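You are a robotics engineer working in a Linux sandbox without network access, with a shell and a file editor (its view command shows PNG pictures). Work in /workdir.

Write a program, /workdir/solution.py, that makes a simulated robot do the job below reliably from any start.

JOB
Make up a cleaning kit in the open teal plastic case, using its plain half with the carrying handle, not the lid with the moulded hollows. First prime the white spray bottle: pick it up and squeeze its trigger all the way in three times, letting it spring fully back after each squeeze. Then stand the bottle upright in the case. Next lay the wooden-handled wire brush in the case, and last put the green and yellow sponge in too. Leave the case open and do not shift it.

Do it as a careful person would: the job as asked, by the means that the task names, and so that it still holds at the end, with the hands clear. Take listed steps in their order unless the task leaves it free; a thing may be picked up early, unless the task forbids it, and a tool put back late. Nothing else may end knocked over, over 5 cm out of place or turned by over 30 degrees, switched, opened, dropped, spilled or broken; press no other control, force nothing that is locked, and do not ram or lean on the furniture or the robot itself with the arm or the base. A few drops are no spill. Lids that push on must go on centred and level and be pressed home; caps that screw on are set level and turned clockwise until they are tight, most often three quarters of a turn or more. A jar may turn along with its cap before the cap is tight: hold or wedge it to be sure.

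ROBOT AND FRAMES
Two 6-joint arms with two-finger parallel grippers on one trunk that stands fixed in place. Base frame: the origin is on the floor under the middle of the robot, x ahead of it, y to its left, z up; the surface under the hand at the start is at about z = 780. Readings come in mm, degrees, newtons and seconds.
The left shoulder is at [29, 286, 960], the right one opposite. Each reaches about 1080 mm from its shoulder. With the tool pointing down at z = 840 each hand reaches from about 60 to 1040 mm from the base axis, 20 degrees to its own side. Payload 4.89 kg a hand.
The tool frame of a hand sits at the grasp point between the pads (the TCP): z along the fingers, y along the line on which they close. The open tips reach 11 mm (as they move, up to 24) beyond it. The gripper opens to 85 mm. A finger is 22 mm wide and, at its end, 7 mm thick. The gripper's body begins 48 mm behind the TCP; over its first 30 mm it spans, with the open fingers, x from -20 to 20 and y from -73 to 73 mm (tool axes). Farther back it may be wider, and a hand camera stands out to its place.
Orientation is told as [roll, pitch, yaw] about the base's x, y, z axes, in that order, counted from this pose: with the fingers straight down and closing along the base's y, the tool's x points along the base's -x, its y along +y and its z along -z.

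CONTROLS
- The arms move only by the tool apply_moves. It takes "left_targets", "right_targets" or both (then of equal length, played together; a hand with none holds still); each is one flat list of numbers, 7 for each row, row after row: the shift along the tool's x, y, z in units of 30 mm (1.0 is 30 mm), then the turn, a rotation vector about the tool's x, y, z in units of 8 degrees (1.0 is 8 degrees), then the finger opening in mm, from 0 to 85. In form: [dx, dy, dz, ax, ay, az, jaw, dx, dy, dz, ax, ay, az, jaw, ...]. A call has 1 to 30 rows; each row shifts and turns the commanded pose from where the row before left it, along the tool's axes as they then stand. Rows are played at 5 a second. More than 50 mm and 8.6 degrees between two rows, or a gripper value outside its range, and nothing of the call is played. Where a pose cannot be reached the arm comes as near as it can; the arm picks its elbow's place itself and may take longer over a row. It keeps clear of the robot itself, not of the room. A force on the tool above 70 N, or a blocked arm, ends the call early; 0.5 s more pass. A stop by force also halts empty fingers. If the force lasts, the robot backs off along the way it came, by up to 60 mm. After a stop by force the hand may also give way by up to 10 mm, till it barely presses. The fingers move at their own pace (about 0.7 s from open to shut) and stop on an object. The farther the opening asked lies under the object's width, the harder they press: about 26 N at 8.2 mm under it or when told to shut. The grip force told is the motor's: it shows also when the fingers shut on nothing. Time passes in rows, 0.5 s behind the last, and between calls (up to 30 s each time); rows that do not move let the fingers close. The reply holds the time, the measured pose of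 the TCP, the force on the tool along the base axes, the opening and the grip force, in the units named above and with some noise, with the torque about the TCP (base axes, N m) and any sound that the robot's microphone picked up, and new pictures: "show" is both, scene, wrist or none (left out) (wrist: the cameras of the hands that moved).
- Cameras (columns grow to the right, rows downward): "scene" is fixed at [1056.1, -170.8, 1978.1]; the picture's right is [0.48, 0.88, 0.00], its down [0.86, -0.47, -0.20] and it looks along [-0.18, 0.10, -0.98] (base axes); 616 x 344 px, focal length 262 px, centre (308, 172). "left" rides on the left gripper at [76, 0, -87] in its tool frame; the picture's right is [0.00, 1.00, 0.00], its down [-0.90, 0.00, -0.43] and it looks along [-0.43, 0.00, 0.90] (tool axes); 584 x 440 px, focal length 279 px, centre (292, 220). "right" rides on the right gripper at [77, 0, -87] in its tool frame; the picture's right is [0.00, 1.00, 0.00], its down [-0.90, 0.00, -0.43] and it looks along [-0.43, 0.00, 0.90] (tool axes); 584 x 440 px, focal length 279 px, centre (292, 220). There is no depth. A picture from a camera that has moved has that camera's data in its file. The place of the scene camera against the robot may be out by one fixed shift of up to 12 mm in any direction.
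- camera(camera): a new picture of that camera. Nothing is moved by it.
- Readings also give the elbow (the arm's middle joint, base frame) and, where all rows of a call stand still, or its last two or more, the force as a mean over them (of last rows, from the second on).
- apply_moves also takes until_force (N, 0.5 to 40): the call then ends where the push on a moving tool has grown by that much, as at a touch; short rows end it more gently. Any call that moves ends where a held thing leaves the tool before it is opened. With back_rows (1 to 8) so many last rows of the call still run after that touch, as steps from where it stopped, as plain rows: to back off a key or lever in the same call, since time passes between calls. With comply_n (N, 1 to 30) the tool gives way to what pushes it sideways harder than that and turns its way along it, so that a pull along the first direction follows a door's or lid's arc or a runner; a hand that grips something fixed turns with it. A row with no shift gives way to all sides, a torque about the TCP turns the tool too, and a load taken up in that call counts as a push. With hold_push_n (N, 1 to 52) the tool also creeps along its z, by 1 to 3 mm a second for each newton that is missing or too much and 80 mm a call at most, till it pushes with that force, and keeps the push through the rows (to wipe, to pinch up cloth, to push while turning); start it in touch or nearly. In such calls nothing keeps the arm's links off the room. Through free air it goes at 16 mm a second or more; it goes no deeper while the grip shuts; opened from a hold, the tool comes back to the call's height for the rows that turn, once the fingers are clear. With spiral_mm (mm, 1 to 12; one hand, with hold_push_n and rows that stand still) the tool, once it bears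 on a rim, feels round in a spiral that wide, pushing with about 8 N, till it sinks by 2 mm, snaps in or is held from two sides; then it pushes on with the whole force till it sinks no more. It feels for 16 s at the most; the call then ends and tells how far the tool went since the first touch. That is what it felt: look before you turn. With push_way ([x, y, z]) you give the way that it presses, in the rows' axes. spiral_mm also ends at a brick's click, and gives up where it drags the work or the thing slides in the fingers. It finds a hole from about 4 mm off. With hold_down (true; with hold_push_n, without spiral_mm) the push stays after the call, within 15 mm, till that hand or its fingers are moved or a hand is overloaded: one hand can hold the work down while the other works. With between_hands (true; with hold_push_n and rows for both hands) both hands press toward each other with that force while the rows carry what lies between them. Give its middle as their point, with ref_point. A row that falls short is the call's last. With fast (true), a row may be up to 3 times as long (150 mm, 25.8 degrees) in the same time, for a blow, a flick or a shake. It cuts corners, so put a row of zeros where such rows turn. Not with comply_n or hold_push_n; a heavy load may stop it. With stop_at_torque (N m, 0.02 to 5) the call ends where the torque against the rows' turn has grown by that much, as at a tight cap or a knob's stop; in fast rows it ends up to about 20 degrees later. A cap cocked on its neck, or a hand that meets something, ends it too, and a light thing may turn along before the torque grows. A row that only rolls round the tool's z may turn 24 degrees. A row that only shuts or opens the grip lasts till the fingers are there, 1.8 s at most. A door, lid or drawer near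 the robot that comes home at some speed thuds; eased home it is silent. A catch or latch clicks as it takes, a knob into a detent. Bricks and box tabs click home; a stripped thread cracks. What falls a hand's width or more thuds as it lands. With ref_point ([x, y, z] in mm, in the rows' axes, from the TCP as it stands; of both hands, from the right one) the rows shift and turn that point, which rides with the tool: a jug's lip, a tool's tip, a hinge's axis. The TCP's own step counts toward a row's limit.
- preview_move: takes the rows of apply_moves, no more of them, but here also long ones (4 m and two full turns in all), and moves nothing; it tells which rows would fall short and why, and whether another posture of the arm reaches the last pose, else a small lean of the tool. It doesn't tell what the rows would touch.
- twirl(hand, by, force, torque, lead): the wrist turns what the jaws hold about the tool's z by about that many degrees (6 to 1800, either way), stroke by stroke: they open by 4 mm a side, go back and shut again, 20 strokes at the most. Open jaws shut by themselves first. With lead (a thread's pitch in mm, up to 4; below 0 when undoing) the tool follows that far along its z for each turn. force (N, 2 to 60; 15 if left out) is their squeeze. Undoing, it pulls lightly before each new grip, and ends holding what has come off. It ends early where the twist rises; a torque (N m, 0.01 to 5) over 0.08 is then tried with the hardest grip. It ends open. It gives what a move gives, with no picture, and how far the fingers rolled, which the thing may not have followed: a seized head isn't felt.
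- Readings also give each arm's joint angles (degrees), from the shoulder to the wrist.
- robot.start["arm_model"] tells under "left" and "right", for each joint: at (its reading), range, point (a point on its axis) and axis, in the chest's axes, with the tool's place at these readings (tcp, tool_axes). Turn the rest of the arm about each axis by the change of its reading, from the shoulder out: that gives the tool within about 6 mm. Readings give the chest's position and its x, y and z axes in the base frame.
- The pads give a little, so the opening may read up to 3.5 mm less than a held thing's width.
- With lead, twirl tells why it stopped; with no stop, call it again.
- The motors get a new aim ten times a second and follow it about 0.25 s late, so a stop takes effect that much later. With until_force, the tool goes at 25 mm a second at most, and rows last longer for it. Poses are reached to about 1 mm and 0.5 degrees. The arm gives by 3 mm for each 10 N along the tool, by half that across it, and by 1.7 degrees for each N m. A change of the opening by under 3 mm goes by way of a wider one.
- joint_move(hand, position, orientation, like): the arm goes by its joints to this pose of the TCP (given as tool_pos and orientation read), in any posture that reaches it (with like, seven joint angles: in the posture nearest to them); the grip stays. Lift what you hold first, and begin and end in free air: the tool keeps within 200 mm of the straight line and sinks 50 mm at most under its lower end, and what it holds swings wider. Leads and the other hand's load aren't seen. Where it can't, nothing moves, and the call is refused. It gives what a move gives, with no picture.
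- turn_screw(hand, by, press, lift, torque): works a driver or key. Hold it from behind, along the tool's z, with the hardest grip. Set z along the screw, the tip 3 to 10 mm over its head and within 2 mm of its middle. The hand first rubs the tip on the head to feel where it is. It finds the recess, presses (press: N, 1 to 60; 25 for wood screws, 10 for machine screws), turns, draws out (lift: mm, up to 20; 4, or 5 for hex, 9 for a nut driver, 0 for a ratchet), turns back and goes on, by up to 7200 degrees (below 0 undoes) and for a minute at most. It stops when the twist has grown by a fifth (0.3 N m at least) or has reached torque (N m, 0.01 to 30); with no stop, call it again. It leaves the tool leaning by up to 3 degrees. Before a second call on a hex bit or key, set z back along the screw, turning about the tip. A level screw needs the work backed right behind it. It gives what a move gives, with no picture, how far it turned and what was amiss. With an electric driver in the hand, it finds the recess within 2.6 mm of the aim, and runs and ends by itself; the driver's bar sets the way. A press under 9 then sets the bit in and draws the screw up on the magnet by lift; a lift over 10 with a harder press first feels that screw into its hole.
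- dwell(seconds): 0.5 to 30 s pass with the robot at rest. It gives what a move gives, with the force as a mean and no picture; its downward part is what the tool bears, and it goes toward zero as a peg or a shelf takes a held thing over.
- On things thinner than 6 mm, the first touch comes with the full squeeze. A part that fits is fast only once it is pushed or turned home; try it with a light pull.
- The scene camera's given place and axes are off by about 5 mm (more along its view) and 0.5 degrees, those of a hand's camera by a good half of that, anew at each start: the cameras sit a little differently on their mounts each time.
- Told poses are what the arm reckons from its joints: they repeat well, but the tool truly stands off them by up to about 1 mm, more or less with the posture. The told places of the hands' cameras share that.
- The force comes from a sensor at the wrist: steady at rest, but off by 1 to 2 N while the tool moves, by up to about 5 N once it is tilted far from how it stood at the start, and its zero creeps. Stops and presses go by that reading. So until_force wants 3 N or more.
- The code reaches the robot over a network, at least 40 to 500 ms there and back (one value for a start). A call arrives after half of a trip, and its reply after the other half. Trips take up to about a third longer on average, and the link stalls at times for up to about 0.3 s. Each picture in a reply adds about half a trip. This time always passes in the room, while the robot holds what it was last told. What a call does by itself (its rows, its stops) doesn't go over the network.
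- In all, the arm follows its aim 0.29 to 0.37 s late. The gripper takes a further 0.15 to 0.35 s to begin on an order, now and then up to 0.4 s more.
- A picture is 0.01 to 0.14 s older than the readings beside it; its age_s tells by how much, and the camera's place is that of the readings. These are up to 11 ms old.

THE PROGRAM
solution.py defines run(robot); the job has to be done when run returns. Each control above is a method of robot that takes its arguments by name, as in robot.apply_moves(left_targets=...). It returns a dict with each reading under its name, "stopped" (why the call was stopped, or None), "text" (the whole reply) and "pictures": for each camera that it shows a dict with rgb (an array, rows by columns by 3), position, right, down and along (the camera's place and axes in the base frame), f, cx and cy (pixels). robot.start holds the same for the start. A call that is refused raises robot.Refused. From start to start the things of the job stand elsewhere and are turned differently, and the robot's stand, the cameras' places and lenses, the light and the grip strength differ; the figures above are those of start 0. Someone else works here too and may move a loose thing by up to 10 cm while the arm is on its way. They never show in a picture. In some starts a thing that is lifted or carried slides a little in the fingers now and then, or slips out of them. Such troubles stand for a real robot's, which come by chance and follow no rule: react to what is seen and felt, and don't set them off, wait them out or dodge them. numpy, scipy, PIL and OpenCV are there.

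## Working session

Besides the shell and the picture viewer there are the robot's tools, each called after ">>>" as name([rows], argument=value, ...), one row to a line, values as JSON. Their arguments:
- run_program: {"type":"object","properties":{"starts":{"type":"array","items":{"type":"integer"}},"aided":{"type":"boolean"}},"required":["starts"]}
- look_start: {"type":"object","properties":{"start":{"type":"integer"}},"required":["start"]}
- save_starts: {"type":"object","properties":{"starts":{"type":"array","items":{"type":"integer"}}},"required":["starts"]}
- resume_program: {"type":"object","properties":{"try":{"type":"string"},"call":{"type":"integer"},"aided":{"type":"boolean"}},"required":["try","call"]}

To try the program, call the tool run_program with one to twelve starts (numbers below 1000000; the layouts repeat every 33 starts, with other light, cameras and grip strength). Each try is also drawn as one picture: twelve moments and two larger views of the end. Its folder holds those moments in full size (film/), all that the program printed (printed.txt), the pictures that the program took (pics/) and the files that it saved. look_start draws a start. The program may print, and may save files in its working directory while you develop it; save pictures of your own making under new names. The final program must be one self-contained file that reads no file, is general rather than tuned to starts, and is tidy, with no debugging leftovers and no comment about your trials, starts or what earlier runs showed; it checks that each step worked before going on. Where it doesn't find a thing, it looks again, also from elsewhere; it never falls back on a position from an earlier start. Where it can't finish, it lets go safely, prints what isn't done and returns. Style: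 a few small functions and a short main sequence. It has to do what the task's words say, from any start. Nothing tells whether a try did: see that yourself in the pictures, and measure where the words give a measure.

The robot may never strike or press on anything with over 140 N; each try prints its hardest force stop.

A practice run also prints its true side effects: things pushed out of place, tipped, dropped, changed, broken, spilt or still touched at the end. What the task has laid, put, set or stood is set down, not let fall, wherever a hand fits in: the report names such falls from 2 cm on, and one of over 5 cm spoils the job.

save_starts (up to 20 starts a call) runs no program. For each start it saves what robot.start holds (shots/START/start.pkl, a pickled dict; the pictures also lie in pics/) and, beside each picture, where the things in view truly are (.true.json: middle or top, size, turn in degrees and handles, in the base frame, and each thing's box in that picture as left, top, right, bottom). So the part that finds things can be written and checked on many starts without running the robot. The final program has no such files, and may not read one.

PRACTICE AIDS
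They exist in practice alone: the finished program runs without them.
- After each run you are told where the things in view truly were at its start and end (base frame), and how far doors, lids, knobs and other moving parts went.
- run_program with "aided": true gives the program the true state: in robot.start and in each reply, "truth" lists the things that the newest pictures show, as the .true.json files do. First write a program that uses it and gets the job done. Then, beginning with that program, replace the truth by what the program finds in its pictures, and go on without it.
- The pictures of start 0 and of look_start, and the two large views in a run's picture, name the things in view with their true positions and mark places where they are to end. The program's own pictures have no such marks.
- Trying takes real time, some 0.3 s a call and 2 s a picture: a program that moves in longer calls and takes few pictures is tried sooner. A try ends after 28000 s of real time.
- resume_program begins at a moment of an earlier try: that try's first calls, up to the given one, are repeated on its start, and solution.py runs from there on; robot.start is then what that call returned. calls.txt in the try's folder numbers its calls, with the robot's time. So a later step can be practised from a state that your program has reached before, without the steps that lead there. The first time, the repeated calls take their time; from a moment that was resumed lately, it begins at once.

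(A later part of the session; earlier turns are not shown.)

View /workdir/view/b.png

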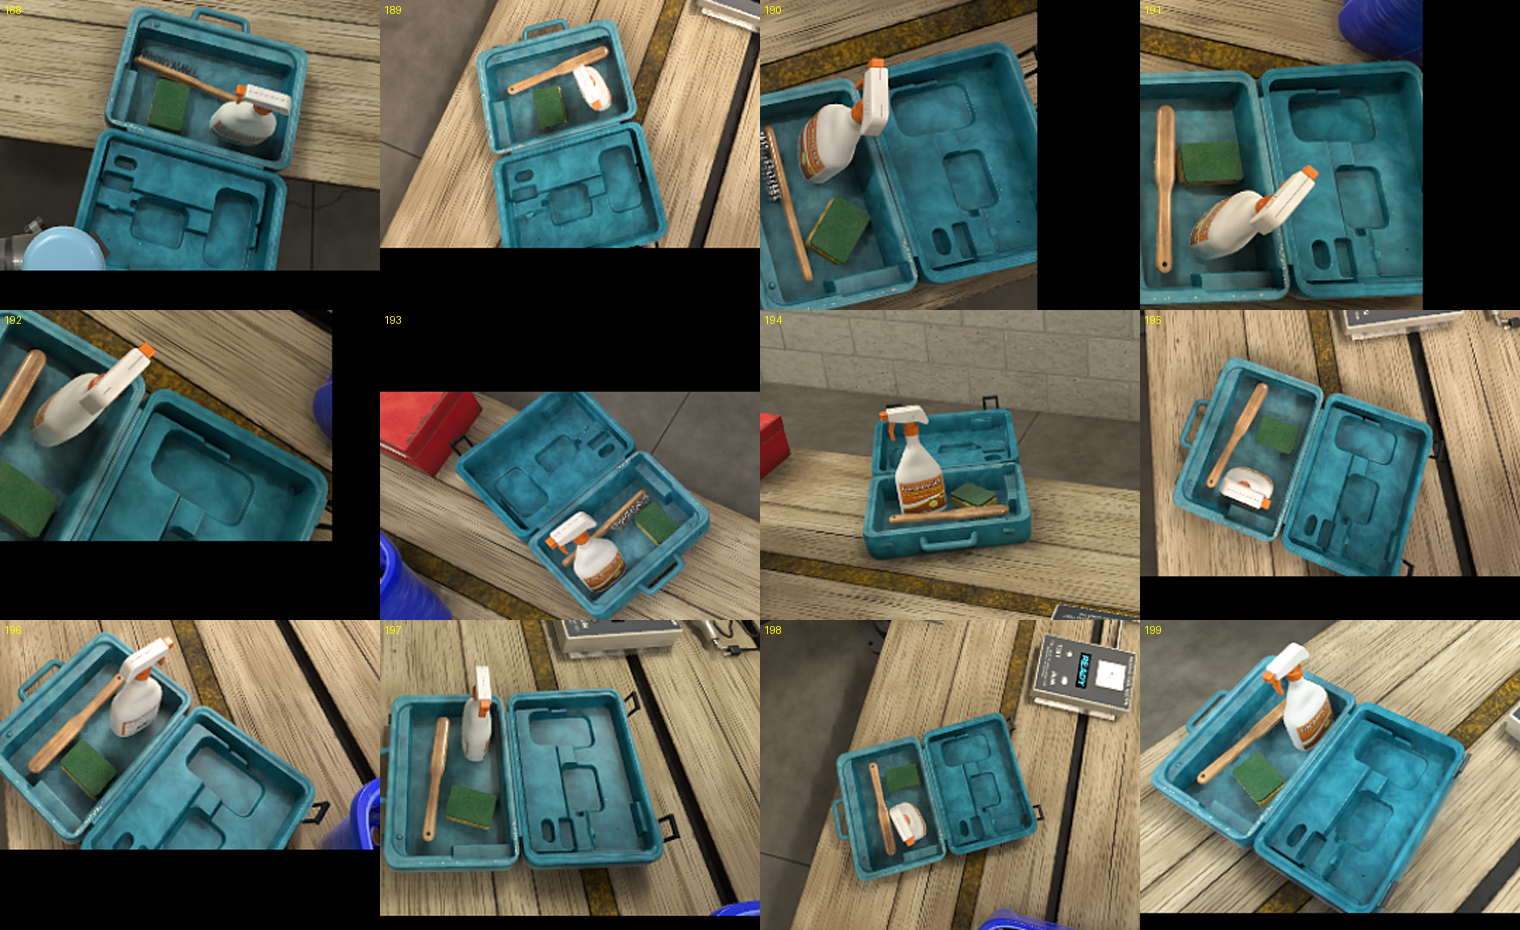

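```bash
cd /workdir; ls runs/038_start189/pics | grep png | tr '\n' ' '; echo; sed -n 30,140p runs/038_start189/calls.txt | tr '\n' ';'; cat dev/pv.py; grep -n "cannot see\|not where" solution.py
```

```text
000_left.png 000_right.png 000_scene.png 004_left.png 005_right.png 006_scene.png 008_right.png 013_left.png 014_right.png 015_scene.png 019_left.png 020_right.png 021_scene.png 025_left.png 026_right.png 027_scene.png 029_right.png 034_left.png 035_right.png 036_scene.png 040_left.png 042_left.png 046_left.png 048_left.png 053_left.png 066_left.png 072_right.png 085_left.png 096_left.png 106_left.png 116_left.png 126_right.png 134_left.png 135_right.png 136_scene.png 138_right.png 141_right.png 143_right.png 147_left.png 149_left.png 153_left.png 154_right.png 155_scene.png 158_right.png 160_right.png 164_right.png 175_right.png 178_right.png 183_right.png 195_right.png 198_right.png 201_right.png 214_right.png 217_right.png 
30 83.1 s apply_moves;31 86.2 s apply_moves;32 86.6 s camera;33 89.3 s apply_moves;34 89.7 s camera;35 91.6 s apply_moves;36 93.5 s apply_moves;37 93.9 s camera;38 96.6 s apply_moves;39 97.0 s camera;40 128.7 s apply_moves;41 132.4 s apply_moves;42 132.8 s camera;43 134.7 s apply_moves;44 139.9 s apply_moves;45 142.2 s apply_moves;46 144.1 s apply_moves;47 147.4 s apply_moves;48 148.9 s apply_moves;49 152.6 s apply_moves;50 154.5 s apply_moves;51 156.8 s apply_moves;52 157.2 s camera;53 162.7 s apply_moves;54 164.6 s apply_moves;55 171.7 s apply_moves;56 174.0 s apply_moves;57 174.4 s camera;58 176.2 s apply_moves;59 181.4 s apply_moves;60 183.9 s apply_moves;61 186.0 s apply_moves;62 195.7 s apply_moves;63 202.8 s apply_moves;64 209.9 s apply_moves;65 213.9 s apply_moves;66 220.1 s apply_moves;67 220.5 s camera;68 223.0 s apply_moves;69 229.3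 s apply_moves;70 231.0 s apply_moves;71 232.9 s apply_moves;72 234.2 s apply_moves;73 236.1 s apply_moves;74 237.4 s apply_moves;75 239.8 s apply_moves;76 240.3 s camera;77 242.1 s apply_moves;78 248.3 s apply_moves;79 250.0 s apply_moves;80 251.9 s apply_moves;81 253.2 s apply_moves;82 255.2 s apply_moves;83 256.4 s apply_moves;84 258.9 s apply_moves;85 259.5 s camera;86 261.3 s apply_moves;87 267.5 s apply_moves;88 269.2 s apply_moves;89 271.1 s apply_moves;90 272.4 s apply_moves;91 274.3 s apply_moves;92 275.6 s apply_moves;93 278.1 s apply_moves;94 278.5 s camera;95 280.3 s apply_moves;96 286.4 s apply_moves;97 295.9 s apply_moves;98 297.4 s apply_moves;99 302.8 s apply_moves;100 304.7 s apply_moves;101 307.0 s apply_moves;102 307.4 s camera;103 309.5 s apply_moves;104 312.2 s apply_moves;105 319.3 s apply_moves;106 323.8 s apply_moves;107 325.7 s apply_moves;108 328.2 s apply_moves;109 328.6 s camera;110 329.4 s camera;111 330.1 s camera;112 335.5 s apply_moves;113 335.9 s camera;114 338.9 s apply_moves;115 341.0 s apply_moves;116 341.4 s camera;117 345.1 s apply_moves;118 345.5 s camera;119 351.4 s apply_moves;120 356.1 s apply_moves;121 356.6 s camera;122 360.2 s apply_moves;123 360.7 s camera;124 394.1 s apply_moves;125 397.7 s apply_moves;126 398.1 s camera;127 398.8 s camera;128 399.5 s camera;129 403.6 s apply_moves;130 407.3 s apply_moves;131 407.7 s camera;132 410.4 s apply_moves;133 410.8 s camera;134 442.5 s apply_moves;135 445.2 s apply_moves;136 445.6 s camera;137 447.5 s apply_moves;138 452.7 s apply_moves;139 454.7 s apply_moves;140 456.7 s apply_moves;import sys,cv2,numpy as np
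ims=[]
for a in sys.argv[2:]:
    im=cv2.imread(f'/workdir/runs/{sys.argv[1]}/{a}' if '/' in a else f'/workdir/runs/{sys.argv[1]}/pics/{a}.png')
    if 'scene' not in a and '/' not in a: im=im[::-1,::-1].copy()
    k=min(584/im.shape[1],440/im.shape[0]);im=cv2.resize(im,None,fx=k,fy=k);c=np.zeros((440,584,3),np.uint8);c[:im.shape[0],:im.shape[1]]=im
    cv2.putText(c,a,(5,20),0,.6,(0,255,255),2);ims.append(c)
n=3 if len(ims)>4 else 2
while len(ims)%n:ims.append(ims[0]*0)
cv2.imwrite('/workdir/view/a.png',np.vstack([np.hstack(ims[i:i+n]) for i in range(0,len(ims),n)]))
776:        raise Trouble(f"the {name} is not where it was expected")
860:    raise Trouble(f"cannot see the {missing[0]}")
```

```bash
cd /workdir; cat src/c_see.py
```

```text
# ---------------------------------------------------------------- seeing

# Ranges of log(red / green), log(green / blue) and brightness, all relative to the bench's wood.
COLOURS = {
    "wood": ((-.06, .05), (-.09, .14), (.45, 2)),
    "teal": ((-9, -.25), (-.55, -.12), (.15, 2)),
    "pale teal": ((-.72, -.2), (-.55, -.12), (.15, 2)),
    "deep teal": ((-9, -.72), (-.55, -.12), (.15, 2)),
    "green": ((-1, -.25), (0, .5), (.2, 1.1)),
    "yellow": ((-.2, .2), (.25, 2), (.3, 2)),
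    "orange": ((.25, 1), (.05, 2), (.3, 2)),
    "beech": ((-.1, .25), (-.22, .3), (.5, 2)),
    "white": ((-.2, .04), (-.35, -.09), (.65, 2)),
    "slate": ((-.25, -.08), (-.36, -.16), (.3, .8)),
    "dark": ((-.2, .2), (-.15, .4), (0, .55)),
    "dull": ((-.12, .2), (-.22, .15), (.3, .88)),
}
WEIGHT = {"orange": 3}                  # nothing else here is orange, while much is pale


class View:
    """A picture as evidence: for each colour 1 where it shows, below 0 where not, 0 where hidden."""

    def __init__(self, picture, wood=(.13, .3, 175), leeway=.14):
        self.position = np.array(picture["position"], float)
        self.axes = np.array([picture["right"], picture["down"], picture["along"]])
        self.focal, self.centre = picture["f"], np.array([picture["cx"], picture["cy"]]) - .5
        rgb = cv2.GaussianBlur(picture["rgb"].astype(np.float32), (0, 0), .8) + 3
        tone = np.dstack([np.log(rgb[..., :2] / rgb[..., 1:]), rgb.max(2)])
        self.open = np.ones(rgb.shape[:2], np.uint8)
        bench = self.read(tone, grid(range(450, 1200, 8), range(-450, 400, 8), [BENCH]))
        bench = bench[(np.abs(bench - [*wood[:2], 171]) < (leeway, leeway, 81)).all(1)]
        self.wood = np.median(bench, 0) if len(bench) > 500 else wood
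        tone = (tone - [*self.wood[:2], 0]) / [1, 1, self.wood[2]]
        shows = {name: cv2.inRange(tone, *zip(*ranges)) > 0 for name, ranges in COLOURS.items()}
        # Beech is a little pinker than the bench. Glare and overexposure take some of that away.
        pink = (tone - [0, 0, 1]) @ [1, -.22, .1] + .06 * np.clip((rgb.max(2) - 240) / 15, 0, 1)
        shows["wood"] &= pink < .04
        shows["label"] = shows["white"] | shows["orange"] | shows["yellow"]
        shows["bristles"] = shows["dark"] | shows["slate"] | shows["white"]
        shows["tufts"] = shows["bristles"] | shows["dull"] & ~shows["wood"]
        against = np.where(shows["wood"], -1, -.4)
        self.evidence = {name: np.where(mask, 1, against).astype(np.float32) for name, mask in shows.items()}
        self.evidence["beech"] = np.where(shows["beech"], np.clip(50 * (pink - .018), -1, 1), -.6)

    def project(self, points):
        """Pixels and depths of points."""
        local = (points - self.position) @ self.axes.T
        return self.centre + self.focal * local[..., :2] / np.maximum(local[..., 2:], 1), local[..., 2]

    def hide(self, balls):
        """Ignore what lies behind these balls (x, y, z, radius)."""
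        for pixel, depth, radius in zip(*self.project(balls[:, :3]), balls[:, 3]):
            if depth > 1.5 * radius:
                cv2.circle(self.open, np.int32(pixel).tolist(), int(self.focal * radius / depth), 0, -1)

    def discount_floor(self):
        """The grey floor passes for white and for bristles, so those are to count over the bench only."""
        wood = cv2.morphologyEx(np.uint8(self.evidence["wood"] > 0), cv2.MORPH_OPEN, np.ones((9, 9)))
        if wood.any():
            off_bench = cv2.fillConvexPoly(np.ones_like(wood), cv2.convexHull(cv2.findNonZero(wood)), 0) > 0
            for colour in ("white", "label", "bristles", "tufts"):
                self.evidence[colour][off_bench] = 0
        return self

    def read(self, image, points):
        """An image's values at these points of the room; 0 where they are out of sight."""
        pixel, depth = self.project(points)
        last = np.array(self.open.shape[::-1]) - 1
        column, row = np.moveaxis(np.clip(pixel + .5, 0, last).astype(int), -1, 0)
        seen = (depth > 20) & ((pixel >= 0) & (pixel <= last)).all(-1) & (self.open[row, column] > 0)
        values = image[row, column]
        values[~seen] = 0
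        return values

    def sample(self, colour, points):
        return self.read(self.evidence[colour], points)

    def match(self, parts, pose):
        """Draw the parts at this pose; give the summed evidence under them and their visible area."""
        drawn = []
        for colour, corners in parts:
            pixel, depth = self.project(apply(pose, corners))
            if depth.min() > 15:
                drawn.append((np.ptp(corners[:, 2]) == 0, -depth.mean(), colour, pixel))
        if not drawn:
            return 0.0, 0.0
        pixels = np.vstack([part[3] for part in drawn])
        low, high = np.clip([pixels.min(0), pixels.max(0) + 2], 0, self.open.shape[::-1]).astype(int)
        if (high <= low).any():
            return 0.0, 0.0
        window = np.s_[low[1]:high[1], low[0]:high[0]]
        colours = list({part[2] for part in drawn})
        canvas = np.zeros_like(self.open[window])
        for _, _, colour, pixel in sorted(drawn, key=lambda part: part[:2]):
            outline = cv2.convexHull(np.int32(16 * (pixel - low) + .5))
            cv2.fillConvexPoly(canvas, outline, colours.index(colour) + 1, shift=4)
        canvas *= self.open[window]
        under = {colour: self.evidence[colour][window][canvas == k + 1] for k, colour in enumerate(colours)}
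        return sum(WEIGHT.get(colour, 1) * np.array([seen.sum(), seen.size]) for colour, seen in under.items())


# Which of x, y, z, roll, pitch and yaw, in a thing's own axes, a fit may change.
ON_BENCH, BETWEEN_PADS, LEANING = [0, 1, 5], [0, 2, 4], [0, 1, 2, 4, 5]
Fit = namedtuple("Fit", "pose evidence area parts")


def refine(parts, pose, views, freedom=ON_BENCH, steps=(8, 4, 2, 1)):
    """Nudge a pose while the pictures agree better."""
    def rate(trial):
        return np.sum([view.match(parts, trial) for view in views], 0)

    corners = np.vstack([part[1] for part in parts])
    middle = (corners.min(0) + corners.max(0)) / 2
    degrees_per_mm = 2 * np.degrees(1 / np.ptp(corners, axis=0).max())
    ways = [np.array(mix) @ np.eye(6)[freedom] for mix in product((0, 1, -1), repeat=len(freedom))
            if 0 < np.count_nonzero(mix) <= 2]
    best = rate(pose)
    for step in steps:
        nudges = [frame(middle + step * way[:3], *(step * degrees_per_mm * way[:2:-1])) @ frame(-middle)
                  for way in ways]
        for _ in range(20):
            before = best[0]
            for nudge in nudges:
                rating = rate(pose @ nudge)
                if rating[0] > best[0]:
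                    pose, best = pose @ nudge, rating
            if best[0] == before:
                break
    return Fit(pose, *best, parts)


def best_fit(fits):
    return max(fits, key=lambda fit: fit.evidence, default=Fit(None, 0, 0, None))


def convincing(fit, area=500, share=.25):
    return fit.area >= area and fit.evidence >= share * fit.area


def search(parts, views, spots):
    """The best fit of a thing at any of these spots, turned any way."""
    probes = [(colour, .3 * corners.mean(0) + .7 * corners[::1 + len(corners) // 7]) for colour, corners in parts]
    middle = probes[0][1].mean(0)
    shown = np.max([view.sample(parts[0][0], spots + [0, 0, middle[2]]) for view in views], 0) > 0
    poses = frame(spots[shown][:, None], np.arange(0, 360, 10)).reshape(-1, 4, 4) @ frame(-middle * [1, 1, 0])
    votes = sum(view.sample(colour, apply(poses, points)).sum(-1) for view in views for colour, points in probes)
    fits = []
    for _ in range(3 if len(poses) else 0):
        seed = poses[votes.argmax()]
        fits += [refine(parts, seed @ frame(yaw=turn), views, steps=(12, 6, 3)) for turn in (0, 180)]
        votes[np.linalg.norm(poses[:, :3] - seed[:3], axis=1) @ [60, 0, 0, 1] < 50] = -np.inf
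    return best_fit(fits)


def camera_error(picture, pose):
    """How far a hand camera sits from its told place (tool axes), read off the open fingertips."""
    edges = np.array([((-6.4, 42, 10.45), (6.4, 42, 10.45), (0, -.7, 0)),       # from, to, way to the bright side
                      ((9.4, 43, 10.45), (9.4, 47, 10.45), (0, 0, 1)),
                      ((-9.4, 42, 7.45), (-9.4, 42, -20), (0, -.7, 0)),
                      ((9.4, 50, 8.45), (9.4, 50, 2.45), (0, .7, .3))])
    edges = np.vstack([edges, edges * [1, -1, 1]])
    errors = grid(*[np.arange(-8, 8.1, .5)] * 3)
    light = np.log(cv2.GaussianBlur(picture["rgb"].max(2).astype(np.float32), (0, 0), .8) + 20)
    view, sides = View(picture), []
    for side in (1, -1):
        points = (np.linspace(edges[:, 0], edges[:, 1], 8) + side * edges[:, 2]).reshape(-1, 3)
        pixels = view.project(apply(pose, errors[:, None] + points))[0]
        sides.append(map_coordinates(light, np.moveaxis(pixels, -1, 0)[::-1], order=1))
    return errors[np.clip(sides[0] - sides[1], -.2, .9).mean(1).argmax()]
```

```bash
cd /workdir; cat src/e_cell.py
```

```text
# ---------------------------------------------------------------- the robot

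# Pairs of hand poses, left and right, from which the bench is seen.
LOOKOUTS = [((560, 220, 1300, -5, 12), (620, -260, 1300, 5, 12)),
            ((690, 170, 1270, -25, 25), (700, -380, 1270, 25, 20)),
            ((450, 330, 1270, 15, 5), (520, -150, 1300, 30, 5))]


class Trouble(Exception):
    """A step did not work out; the message says what was noticed."""


def route(waypoints, pace=1.0):
    """Tool frames, one for each row, along straight legs that start and end gently."""
    poses = [waypoints[0]]
    for start, end in zip(waypoints, waypoints[1:]):
        size = max(np.linalg.norm((end - start)[:3]) / 42, np.linalg.norm((end - start)[3:]) / 6.5)
        poses += list(start + eased(int(np.ceil(1.5 * size / pace)))[1:, None] * (end - start))
    return tool(poses)


def arcs(start, goal, centre):
    """Spots that lead round a point by either side, each with the share of the hand's turn made by then."""
    first, last = heading(start[:2] - centre), heading(goal[:2] - centre)
    for sweep, radius, early in product((last - first) % 360 - np.array([0, 360]), (140, 180, 230), (0, .5)):
        spots = centre + radius * frame(yaw=first + sweep * np.array([.3, .55, .8]))[:, :2, 0]
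        yield spots, np.array([[early], [early + .5], [1]])


def detours(start, goal, things):
    """Lists of waypoints from one hand pose to another: straight, with a step, over the top, or round about."""
    yield [start, goal]
    for share in (.2, .35, .5, .65):
        step = start + share * (goal - start)
        yield [start, *(np.r_[step[:2], z, step[3:]] for z in (start[2], max(start[2], goal[2]))), goal]
    rounds = [([spot], .5) for spot in grid((550, 700, 850, 950), (-550, -300, -150, 0, 150, 300, 550))]
    if "bottle" in things:
        rounds += arcs(start, goal, things["bottle"][:2, 3])
    for height in max(start[2], goal[2], BENCH + 100) + np.array([0, 25, 50, 90, 150, 230, 320]):
        ends = [np.r_[pose[:2], height, pose[3:]] for pose in (start, goal)]
        yield [start, *ends, goal]
        for (spots, shares), before, after in product(rounds, ([], ends[:1]), ([], ends[1:])):
            stops = np.c_[spots, [height] * len(spots), np.atleast_2d(start[3:] + shares * (goal - start)[3:])]
            yield [start, *before, *stops, *after, goal]


def expense(way):
    """The length of a way; its high parts count for more, since a load would fall farther from there."""
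    way = np.array(way)
    height = (way[1:, 2] + way[:-1, 2]) / 2 - way[:, 2].min()
    return np.linalg.norm(np.diff(way, axis=0), axis=1) @ (1 + height / 500)


def jiggled(way):
    """The way with one of its stops moved a little; a simple way gets one more stop for this."""
    way, stop = np.array(way), CHANCE.integers(1, max(len(way) - 1, 2))
    if len(way) < 5:
        way = np.insert(way, stop + 1 if len(way) > 2 else 1, way[stop], axis=0)
    way[stop] += CHANCE.normal(0, (25, 25, 15, 10, 2))
    return way


class Cell:
    """The robot and what it knows of its surroundings."""

    def __init__(self, robot):
        self.robot, self.readings = robot, dict(robot.start)
        pictures = robot.start["pictures"]
        self.wood = {camera: View(picture).wood for camera, picture in pictures.items()}
        self.camera_error = {hand: camera_error(pictures[hand], self.pose(hand)) for hand in SIDE}
        self.jaw = {hand: 85.0 for hand in SIDE}
        self.things = {}        # name: pose, of what stands on the bench or in the case
        self.loads = {}         # hand: (name, hold), of what is held
        self.failed_holds = {name: [] for name in GRASPS}
        self.looks = dict(LOOKS)
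        self.overview = []      # the views of the last survey
        self.lookouts = cycle(LOOKOUTS)
        self.dropped = set()    # what may have fallen or been knocked over
        self.packed = []        # what has been put into the case, in that order
        self.berths = {}        # name: pose in the case's frame, of what has been seen to be in it
        self.squeezes = 0

    def pose(self, hand):
        return frame(self.readings[f"{hand}_tool_pos"], *self.readings[f"{hand}_orientation"][::-1]) * [-1, 1, -1, 1]

    def width(self, hand):
        return self.readings[f"{hand}_grip_width"]

    def load_pose(self, hand):
        return self.pose(hand) @ np.linalg.inv(self.loads[hand][1])

    def arm(self, hand):
        return arm_balls(hand, self.pose(hand), self.width(hand))[0]

    def look(self, camera):
        """A new view, in which the robot's own arms count as unseen."""
        picture = dict(self.robot.camera(camera=camera)["pictures"][camera])
        if camera in SIDE:
            picture["position"] = picture["position"] - self.pose(camera)[:3, :3] @ self.camera_error[camera]
        view = View(picture, self.wood[camera], .06)
        self.wood[camera] = view.wood
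        for hand in SIDE:
            view.hide(self.arm(hand))
        return view

    def play(self, hand, poses, jaws, **options):
        """Send the hand through these tool frames. Tells whether it got to the last of them."""
        jaws = np.broadcast_to(jaws, len(poses))
        self.jaw[hand] = jaws[-1]
        for first in range(0, len(poses), 30):
            part = poses[first:first + 30]
            steps = np.linalg.inv([self.pose(hand), *part[:-1]]) @ part
            turns = Rotation.from_matrix(steps[:, :3, :3]).as_rotvec(degrees=True)
            rows = np.c_[steps[:, :3, 3] / 30, turns / 8, jaws[first:first + 30]].ravel().tolist()
            reply = self.robot.apply_moves(**{f"{hand}_targets": rows}, **options)
            self.readings.update(reply)
            self.check_loads()
            missed = np.abs(self.pose(hand) - part[-1])
            if reply["stopped"] or missed[:3, 3].max() > 10 or missed[:3, :3].max() > .06:
                return False
        return True

    def check_loads(self):
        """Notice a thing that has left the fingers, and reckon with it below them."""
        for hand, (name, _) in list(self.loads.items()):
            if self.readings[f"{hand}_grasp_force"] < 1.5:
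                self.readings.update(self.robot.dwell(seconds=1))
            if self.readings[f"{hand}_grasp_force"] < 1.5:
                self.things[name] = levelled(self.load_pose(hand), BENCH)
                self.dropped.add(name)
                del self.loads[hand]
                raise Trouble(f"the {name} is no longer between the fingers")

    def grip(self, hand, jaw):
        for _ in range(2):
            if self.play(hand, self.pose(hand)[None], jaw):
                return

    def follow(self, hand, poses, jaw=None, **options):
        if not self.play(hand, poses, self.jaw[hand] if jaw is None else jaw, **options):
            raise Trouble(f"the {hand} arm did not get where it was sent ({self.readings['stopped']})")

    def line(self, hand, goal, pace):
        return route(hand_pose_of(hand, np.array([self.pose(hand), goal])), pace)

    def go(self, hand, goal):
        self.follow(hand, self.line(hand, goal, .7))

    def feel(self, hand, goal, slack):
        """Move slowly towards a tool frame till something is touched; tell how far short that is.

        A touch more than `slack` before the goal counts only when it is felt twice."""
        short = np.inf
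        while True:
            arrived = self.play(hand, self.line(hand, goal, .25), self.jaw[hand], until_force=4)
            before, short = short, np.linalg.norm((goal - self.pose(hand))[:3, 3])
            if arrived or short < slack or before - short < 4:
                return short

    def way_room(self, hand, poses, jaw):
        """The margin of the arm and its load at each of these tool frames."""
        other, things = OTHER[hand], dict(self.things)
        if other in self.loads:
            things[self.loads[other][0]] = self.load_pose(other)
        balls, margin = arm_balls(hand, poses, jaw)
        if hand in self.loads:
            name, hold = self.loads[hand]
            load = moved_balls(poses @ np.linalg.inv(hold), thing_balls(name))
            margin = np.minimum(margin, (load[..., 2] - load[..., 3]).min(-1) - BENCH)
            balls = np.concatenate([balls, load], 1)
        flat, mate = balls.reshape(-1, 4), self.arm(other)
        apart = (cdist(flat[:, :3], mate[:, :3]) - flat[:, 3:] - mate[:, 3]).reshape(len(poses), -1).min(1)
        return np.min([margin, clearance(balls, things), apart], 0)

    def find_way(self, hand, start, goal, jaw):
        """Waypoints of a short way between two hand poses that keeps clear of everything."""
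        ends = tool([start, goal])
        at_ends = self.way_room(hand, ends, jaw)

        def surplus(poses, wanted=12):
            """The least room beyond what is wanted; close to a tight end, less has to do."""
            away = np.linalg.norm((poses[:, None] - ends)[..., :3, :] * [100, 100, 100, 1], axis=(2, 3))
            feasible = (at_ends - 1 + np.maximum(away - 50, 0) / 6).min(1)
            return (self.way_room(hand, poses, jaw) - np.minimum(feasible, wanted)).min()

        best, most = None, -np.inf
        for way in chain(sorted(detours(start, goal, self.things), key=expense), (jiggled(best) for _ in range(500))):
            glance = tool(np.vstack([np.linspace(*leg, 3) for leg in zip(way, way[1:])]))
            if surplus(glance) > most and (spare := surplus(route(way, .6))) > most:
                best, most = way, spare
            if most >= 0:
                break
        if surplus(route(best, .6), 0) < -2:
            raise Trouble(f"no clear way for the {hand} arm")
        return best

    def travel(self, hand, goal, jaw=None):
        """Move to a tool frame. Fingers that are to open do so only there."""
        jaw = jaw or self.jaw[hand]
        width = self.width(hand) if hand in self.loads else min(self.width(hand), jaw)
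        way = self.find_way(hand, *hand_pose_of(hand, np.array([self.pose(hand), goal])), width)
        self.follow(hand, route(way, .7 if hand in self.loads else 1), min(jaw, self.jaw[hand]))
        if jaw > self.jaw[hand]:
            self.grip(hand, jaw)

    def park(self, hand):
        self.travel(hand, tool((430, 480 * SIDE[hand], 1200, 0, 0)), 85)

    def withdraw(self, hand):
        """Draw the empty hand out upwards or backwards, whichever has more room."""
        here = self.pose(hand)
        ways = [self.line(hand, goal, .5) for goal in (shifted(here, up=HOVER), shifted(here, back=HOVER))]
        way = max(ways, key=lambda way: self.way_room(hand, way, self.width(hand)).mean())
        self.play(hand, way, self.jaw[hand])
```

```bash
cd /workdir; cat src/f_steps.py
```

```text
# ---------------------------------------------------------------- finding things

def unpacked(cell):
    return [name for name in ORDER if name not in cell.packed]


def over_floor(cell, name, pose):
    """Whether a thing at this pose is within the walls of the case's plain half, seen from above."""
    middle = thing_balls(name)[:, :3].mean(0)
    x, y, _ = apply(np.linalg.inv(cell.things["case"]) @ pose, [middle])[0] - FLOOR
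    return abs(x) < 150 and abs(y) < 105


def search_fallen(cell, name, spots):
    """The best fit of a thing that has fallen: it may lie any way up, or lean on something."""
    spots = spots[np.linalg.norm(spots - cell.things[name][:3, 3], axis=1) < 400]
    spots = np.vstack([spots + [0, 0, up] for up in (0, 35, 70)])
    fits = []
    for parts in [LOOKS[name], *TOPPLED[name]]:
        if (seed := search(parts, cell.overview, spots).pose) is not None:
            pose = refine(parts, seed, cell.overview, LEANING).pose
            ground = BENCH + FLOOR[2] * over_floor(cell, name, pose)
            sunk = ground - min(corners[:, 2].min() for _, corners in posed(parts, pose))
            leaning = refine(parts, shifted(pose, max(sunk, 0)), cell.overview)
            fits.append(leaning._replace(evidence=.8 * leaning.evidence))       # it has to be clearly better
            fits.append(refine(parts, levelled(pose, ground), cell.overview))
    return best_fit(fits)


def find(cell, name, share=.15):
    """Look for a thing all over the bench. Tells whether at least this share of it shows."""
    spacing = 10 if name in ORDER else 25
    spots = grid(np.arange(350, 1250, spacing), np.arange(-700, 700, spacing), [BENCH])
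    fit = search_fallen(cell, name, spots) if name in cell.dropped else search(LOOKS[name], cell.overview, spots)
    if not convincing(fit, 150, share):
        return False
    cell.things[name] = refine(fit.parts, fit.pose, cell.overview, steps=(2, 1)).pose
    cell.looks[name] = fit.parts
    return True


def offset(name, pose, other):
    """How far the parts of a thing are apart between two poses."""
    return np.abs(apply(pose - other, thing_balls(name)[:, :3])).max()


def measure(cell, name, view):
    """Correct a thing's pose from close by."""
    fit = refine(cell.looks[name], cell.things[name], [view])
    if not convincing(fit) or offset(name, fit.pose, cell.things[name]) > 30:
        raise Trouble(f"the {name} is not where it was expected")
    cell.things[name] = fit.pose


def look_at(cell, hand, point, height, swerve=0):
    """Add a view of this point to the overview, with the empty hand as close to above it as the arm allows."""
    bearing = heading(point - shoulder(hand))
    frames = frame((*point[:2], height), bearing)
    poses = frames @ tool([(-gap, swerve, 0, 0, gap / 10) for gap in range(80, 481, 40)])
    cell.travel(hand, poses[np.argmax(room(hand, poses, 85, cell.things) >= ROOMY)], 85)
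    cell.overview.append(cell.look(hand).discount_floor())
    return cell.overview[-1]


def look_for_fallen(cell, name, swerve):
    """Look from two sides at the place where a thing was last known to be."""
    point = cell.things[name][:3, 3]
    hand = "left" if point[1] > 0 else "right"
    cell.park(OTHER[hand])
    for side in (-1, 1):
        look_at(cell, hand, point, 1110, side * swerve)


def carry_along(cell):
    """What is in the case goes where the case goes."""
    cell.things.update({name: cell.things["case"] @ berth for name, berth in cell.berths.items()})


def follow_case(cell):
    """See from afar whether someone has moved the case, while the right hand waits over it."""
    cell.travel("left", tool(LOOKOUTS[0][0]), 85)
    views = [cell.look(camera) for camera in ("left", "scene")]
    fit = refine(LOOKS["case"], cell.things["case"], views, steps=(32, 16, 8, 4, 2))
    if convincing(fit):
        cell.things["case"] = fit.pose
        carry_along(cell)
        cell.overview += views


def unpack(cell, name):
    """Count a thing as still to be packed; it will be looked for and taken up again."""
    cell.packed.remove(name)
    cell.berths.pop(name, None)
    cell.dropped.add(name)


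def inspect_case(cell):
    """Look down into the case. Tells which of the things put there are not on its floor, clear of its walls."""
    view = look_at(cell, "right", apply(cell.things["case"], [FLOOR])[0], 1170)
    measure(cell, "case", view)
    carry_along(cell)
    case, astray = cell.things["case"], []
    for name in list(cell.packed):
        fit = refine(cell.looks[name], cell.things[name], [view])
        if convincing(fit, share=.6) and offset(name, fit.pose, cell.things[name]) > 15:
            cell.things[name] = fit.pose
        cell.berths[name] = np.linalg.inv(case) @ cell.things[name]
        gap = clearance(moved_balls(cell.things[name][None], thing_balls(name)), {"case": case})[0]
        if fit.evidence < -.2 * fit.area or not over_floor(cell, name, fit.pose) or gap < LAST_RESORT:
            unpack(cell, name)
            astray.append(name)
    return astray


def survey(cell):
    """Find all that is not yet packed, looking from other places for anything that does not show."""
    cell.overview, missing = [], ["case"]
    for share, swerve in ((.4, 130), (.3, 60), (.15, 200)):     # a poor match has to do only in the end
        lookout = dict(zip(SIDE, next(cell.lookouts)))
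        for hand in sorted(SIDE, key=lambda hand: SIDE[hand] * cell.pose(hand)[1, 3]):      # the inner one first
            cell.travel(hand, tool(lookout[hand]), 85)
        cell.overview += [cell.look(camera).discount_floor() for camera in ("left", "right", "scene")]
        if "case" in missing:
            if not find(cell, "case"):
                continue
            inspect_case(cell)
            missing = unpacked(cell)
        for name in sorted(cell.dropped.intersection(missing)):
            look_for_fallen(cell, name, swerve)
        missing = [name for name in missing if not find(cell, name, share)]
        cell.dropped.update(name for name in missing if name in cell.things)
        if not missing:
            find(cell, "tester")    # it only stands in the way
            return
    raise Trouble(f"cannot see the {missing[0]}")


def free_places(cell, name, spots, yaws):
    """Those of these places for a thing where the bench is bare."""
    places = frame(np.insert(spots, 2, BENCH, axis=1)[:, None], yaws).reshape(-1, 4, 4)
    x0, x1, y0, y1 = SOLIDS[name][0][:4]
    ground = apply(places, grid(np.linspace(x0 - 25, x1 + 25, 11), np.linspace(y0 - 25, y1 + 25, 5), [0]))
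    bare = (np.max([view.sample("wood", ground) for view in cell.overview], 0) > 0).mean(-1) > .85
    places = places[bare & (clearance(moved_balls(places, thing_balls(name)), without(cell.things, name)) >= ROOMY)]
    if not len(places):
        raise Trouble(f"no free place on the bench for the {name}")
    return places


# ---------------------------------------------------------------- handling things

def holds_for(cell, name):
    """The ways to grip a thing as it lies. With the bristles up, the brush's wood is lower down."""
    return shifted(GRASPS[name], -5 * (cell.looks[name] is BRISTLES_UP))


def take_hold(cell, hand, name, hold, skew=0):
    """Grip a thing after a last look at it. Closing the fingers turns a skewed one square."""
    jaws = JAWS[name]
    cell.park(OTHER[hand])
    cell.travel(hand, shifted(cell.things[name] @ frame(yaw=skew) @ hold, HOVER), jaws.take)
    measure(cell, name, cell.look(hand))
    grasp = cell.things[name] @ frame(yaw=skew) @ hold
    deeper = 12 if name == "brush" and grasp[2, 3] > BENCH + 52 else 0      # where it is propped up
    cell.go(hand, shifted(grasp, HOVER))
    if cell.feel(hand, shifted(grasp, -deeper), 4) > deeper + 8:
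        raise Trouble(f"the fingers met something on the way down to the {name}")
    cell.grip(hand, jaws.grip)
    if not jaws.least < cell.width(hand) < jaws.most or cell.readings[f"{hand}_grasp_force"] < 1.5:
        raise Trouble(f"the fingers did not close properly on the {name}")


def pick_up(cell, hand, name, hold, skew=0):
    try:
        take_hold(cell, hand, name, hold, skew)
    except Trouble:
        if name in cell.dropped:
            cell.failed_holds[name].append(hold)
        cell.dropped.add(name)
        raise
    cell.loads[hand] = name, hold
    del cell.things[name]
    cell.go(hand, shifted(cell.pose(hand), LIFT))


def set_down(cell, hand, place):
    """Lower the load until it rests at this place, let go, and see that it stays."""
    name, hold = cell.loads[hand]
    goal, above = place @ hold, cell.pose(hand)[2, 3] - (place @ hold)[2, 3]
    cell.go(hand, shifted(goal, above))
    if cell.feel(hand, shifted(goal, -15), 22) > 15 + SAG[name]:
        cell.things["obstacle"] = place
        cell.go(hand, shifted(goal, above))
        raise Trouble(f"the {name} met something on the way down")
    del cell.loads[hand]
    cell.things[name] = place
    cell.dropped.add(name)          # till it has been seen to stay
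    cell.grip(hand, max(JAWS[name].release, cell.width(hand) + 12))
    cell.go(hand, shifted(goal, HOVER))
    measure(cell, name, cell.look(hand))
    cell.dropped.remove(name)


def rising(lying, moves, steps):
    """Poses of the fallen bottle as it is raised over its foot, for each (swing round, its lateness, slide ahead)."""
    swing, lateness, slide = np.moveaxis(moves, -1, 0)[..., None]
    share, slope = eased(steps), np.degrees(np.arcsin(lying[2, 0]))
    feet = (slide * share)[..., None] * [1, 0, 0]
    return levelled(lying, lying[2, 3]) @ frame(feet, swing * share ** lateness, -slope - (90 - slope) * share)


def plan_rising(things, failed):
    """The hand, the hold and the move that raise the fallen bottle with the most room."""
    name, others = "fallen bottle", without(things, "bottle")
    moves = grid(range(-180, 181, 20), (.7, 1.2, 2), (0, 25, 50))
    bottles = rising(things["bottle"], moves, 24)
    own = clearance(moved_balls(bottles[:, 8:], thing_balls(name)), others).min(1)
    plans = []
    for hand, (hold, price) in product(SIDE, zip(GRASPS[name], awkwardness(GRASPS[name], failed))):
        poses = bottles @ hold
        poses = np.concatenate([shifted(poses[:, :1], HOVER), poses, shifted(poses[:, -1:], back=50)], 1)
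        balls, limits = arm_balls(hand, poses, JAWS[name].take)
        margins = np.array([limits.min(1), clearance(balls, others).min(1), own])
        merit = np.array([1, .5, .2]) @ worth(margins) - np.abs(moves) @ [.1, 0, .3] - 3 * price
        plans.append((merit.max(), margins[:2, merit.argmax()].min(), hand, hold, moves[merit.argmax()]))
    _, margin, *plan = max(plans, key=lambda plan: plan[0])
    if margin < 3 * LAST_RESORT:
        raise Trouble("neither hand can stand the fallen bottle up")
    return plan


def stand_up(cell):
    """Take the fallen bottle by its neck and stand it on its foot."""
    name = "fallen bottle"
    hand, hold, move = plan_rising(cell.things, cell.failed_holds[name])
    cell.things[name], cell.looks[name] = cell.things.pop("bottle"), cell.looks["bottle"]
    try:
        take_hold(cell, hand, name, hold)
        cell.follow(hand, rising(cell.things[name], move, 59) @ hold, until_force=30)
        cell.grip(hand, JAWS[name].release)
        cell.play(hand, cell.line(hand, shifted(cell.pose(hand), back=HOVER), .5), cell.jaw[hand], until_force=10)
    except Trouble:
        cell.failed_holds[name].append(hold)
        raise
    finally:
        cell.things["bottle"] = rising(cell.things.pop(name), move, 1)[-1] @ ON_ITS_SIDE[0]


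def worth(margin):
    """Room is worth having up to a point, while a tight fit counts heavily against a plan."""
    return np.minimum(margin, 14) + 5 * np.minimum(margin - TIGHT, 0)


def bring_round(cell, name, holds, fitness, least):
    """Move a thing to a free place where the right hand gets it better, if that gives over `least` of room."""
    things, ways, jaw, skews = cell.things, holds_for(cell, name), JAWS[name].take, np.array(SKEWS[name])
    places = free_places(cell, name, grid(range(520, 801, 40), range(-240, 201, 40)), np.arange(0, 360, 20))
    onward = np.minimum(working_room("right", name, places, holds, things, jaw), fitness + 8).max(1)
    effort = np.linalg.norm((places - things[name])[:, :3], axis=1) @ [.5, 0, 0, .003]
    effort = effort[:, None] + awkwardness(ways, cell.failed_holds[name])
    plans = []
    for hand in SIDE:
        taking = working_room(hand, name, things[name] @ frame(yaw=skews), ways, things, jaw)
        ease = taking - np.abs(skews)[:, None] / 4
        putting = np.minimum(working_room(hand, name, places, ways, things, jaw), onward[:, None])
        merit = worth(ease.max(0)) + worth(putting - 6) - effort
        place, hold = np.unravel_index(merit.argmax(), merit.shape)
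        skew = ease[:, hold].argmax()
        margin = min(taking[skew, hold], putting[place, hold])
        plans.append((merit.max(), margin, hand, ways[hold], skews[skew], places[place]))
    _, margin, hand, hold, skew, place = max(plans, key=lambda plan: plan[0])
    if margin > least:
        pick_up(cell, hand, name, hold, skew)
        cell.travel(hand, shifted(place @ hold, LIFT))
        set_down(cell, hand, place)


def make_room(cell, least):
    """Have what was packed last placed anew, if that gives over `least` of room for the rest."""
    name = cell.packed[-1]
    if plan_berths([name, *unpacked(cell)], holds_for(cell, name), cell.things)[1].max(initial=-99) > least:
        unpack(cell, name)
        raise Trouble(f"the {name} leaves too little room in the case")


def fetch(cell, name):
    """Get a thing into the right hand, held in a way that suits the case."""
    holds = holds_for(cell, name)
    if name == "bottle":        # leave the trigger free, and the wrist free to turn without meeting its camera
        holds = holds[(holds[:, 0, 2] > -.01) & (holds[:, 2, 0] > -.7)]
    places, fits = plan_berths(unpacked(cell), holds, cell.things)
    fitness = fits.max(0, initial=-99)
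    if fitness.max() < 0 and cell.packed:
        make_room(cell, fitness.max() + 5)

    def best_hold():
        taking = working_room("right", name, cell.things[name][None], holds, cell.things, JAWS[name].take)[0]
        turning = winding(cell.things[name] @ holds, places[:, None] @ holds)
        merit = (worth(np.minimum(fits, taking)) - turning).max(0, initial=-999)
        best = np.argmax(merit + (fitness + taking) / 20 - awkwardness(holds, cell.failed_holds[name]))
        return holds[best], min(fitness[best], taking[best])

    hold, margin = best_hold()
    if margin < min(fitness.max() - 2, 6):
        bring_round(cell, name, holds, fitness, max(margin + 2, LAST_RESORT))
        hold, margin = best_hold()
    if margin < LAST_RESORT:
        raise Trouble(f"no room to get the {name} into the case")
    pick_up(cell, "right", name, hold)


def stow(cell, name):
    """Set the thing in the right hand down in the case, leaving room for those that follow."""
    hold = cell.loads["right"][1]
    places, margin = plan_berths(unpacked(cell), hold[None], cell.things)
    if margin.max(initial=-99) < LAST_RESORT:
        raise Trouble(f"no room in the case for the {name} as it is held")
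    place = places[(worth(margin[:, 0]) - winding(cell.pose("right"), places @ hold)).argmax()]
    cell.travel("right", shifted(place @ hold, HOVER))
    try:
        set_down(cell, "right", place)
    except Trouble:
        if "right" in cell.loads:
            follow_case(cell)
        raise
    cell.packed.append(name)
    if astray := inspect_case(cell):
        raise Trouble(f"the {astray[0]} is not properly in the case")


# ---------------------------------------------------------------- priming

def pinch_frame(ahead, back=0):
    """The left hand's frame in the bottle's, with the collar and the trigger between its pads."""
    return shifted(tool((ahead, 0, 205, -90, 85)), back=back)


def priming_place(cell):
    """A place just above the bench where both hands get at the bottle and the nozzle points away."""
    hold = cell.loads["right"][1]
    places = free_places(cell, "bottle", grid(range(500, 861, 30), range(-240, 241, 30)), np.arange(-40, 71, 10))
    places = np.concatenate([shifted(places, LIFT + up) for up in (0, 60, 120)])
    margins = [room("left", places @ pinch_frame(15, back), 85, cell.things) for back in (0, 60, 120)]
    margin = np.min([room("right", places @ hold, 30, cell.things), *margins], 0)
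    effort = np.linalg.norm(places[:, :3, 3] - [650, -60, BENCH], axis=1) / 50 + places[:, 2, 3] / 10
    effort += np.abs(heading(places[:, :3, 0]) - 20) / 17 + winding(cell.pose("right"), places @ hold)
    return places[(worth(margin - 4) - effort).argmax()]


def straighten(cell, place):
    """See with the left camera how the bottle has slid or swung between the pads, and make up for it."""
    fit = refine(NECK_AND_TRIGGER, cell.load_pose("right"), [cell.look("left")], BETWEEN_PADS, (8, 4, 2, 1, .5))
    hold = np.linalg.inv(fit.pose) @ cell.pose("right")
    if not convincing(fit):
        raise Trouble("the bottle does not sit in the hand as expected")
    cell.loads["right"] = "bottle", hold
    if hold[2, 3] > 270:
        raise Trouble("the bottle has slid down to the fingertips")
    cell.go("right", place @ hold)


def squeeze(cell):
    """Pinch the trigger home against the collar in one stroke, the rear pad nearly still, and let it spring back."""
    ready, home = (cell.load_pose("right") @ pinch_frame(ahead, back) for ahead, back in ((15, 7), (10, 10)))
    if cell.feel("left", ready, 0) > 4:
        raise Trouble("the left hand met something on its way to the trigger")
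    cell.grip("left", 63)
    cell.play("left", home[None], 35)
    cell.grip("left", 35)
    went_home = 44 < cell.width("left") < 55
    cell.squeezes += went_home
    cell.play("left", ready[None], 85)
    cell.grip("left", 85)
    if not went_home or cell.width("left") < 80:
        raise Trouble("the trigger did not go all the way in and out")


def prime(cell):
    place = priming_place(cell)
    aside = place @ pinch_frame(15, 120)
    cell.travel("right", place @ cell.loads["right"][1])
    cell.travel("left", aside, 85)
    straighten(cell, place)
    while cell.squeezes < 3:
        squeeze(cell)
        cell.go("left", aside)
        straighten(cell, place)
    cell.park("left")


# ---------------------------------------------------------------- the job

def put_aside(cell, hand):
    """Set the load down right below the hand or, failing that, at the nearest free place."""
    name, hold = cell.loads[hand]
    cell.failed_holds[name].append(hold)
    here = cell.load_pose(hand)
    place = levelled(here, BENCH + FLOOR[2] * over_floor(cell, name, here))
    if min(clearance(moved_balls(place, thing_balls(name)), cell.things),
           room(hand, (place @ hold)[None], JAWS[name].release, cell.things)[0]) < LAST_RESORT:
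        places = free_places(cell, name, grid(range(480, 901, 30), range(-300, 301, 30)), heading(here[:3, :1].T))
        margin = working_room(hand, name, places, hold[None], cell.things, JAWS[name].release)[:, 0]
        place = places[(worth(margin) - np.linalg.norm((places - here)[:, :3, 3], axis=1) / 30).argmax()]
        cell.park(OTHER[hand])
        cell.travel(hand, shifted(place @ hold, LIFT))
    set_down(cell, hand, place)


def let_go(cell):
    """Draw the empty hands clear of the things and set down what is still held."""
    for hand in SIDE:
        if hand not in cell.loads and cell.pose(hand)[2, 3] < BENCH + 380:
            cell.grip(hand, min(cell.width(hand) + 20, 85))
            cell.withdraw(hand)
    for hand in list(cell.loads):
        put_aside(cell, hand)
    cell.things.pop("obstacle", None)


def pack(cell):
    """Do whatever is left of the job."""
    survey(cell)
    if cell.looks["bottle"] is not LOOKS["bottle"]:
        stand_up(cell)
        survey(cell)
    for name in unpacked(cell):
        fetch(cell, name)
        if name == "bottle" and cell.squeezes < 3:
            prime(cell)
        stow(cell, name)
    cell.park("right")


def run(robot):
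    cell = Cell(robot)
    for attempt in range(20):
        try:
            if attempt:
                let_go(cell)
            pack(cell)
            print("The bottle is primed and the kit is packed.")
            return
        except (Trouble, robot.Refused) as trouble:
            print(f"Setback: {trouble}.")
    with suppress(Trouble, robot.Refused):
        let_go(cell)
    print(f"Not finished: {cell.squeezes} of 3 squeezes made; not packed: {', '.join(unpacked(cell)) or 'nothing'}.")
```

```bash
cd /workdir; python3 dev/pv.py 038_start189 004_left 006_scene 013_left 019_left 025_left 027_scene 147_left 149_left 153_left
```

```text
(no output)
```

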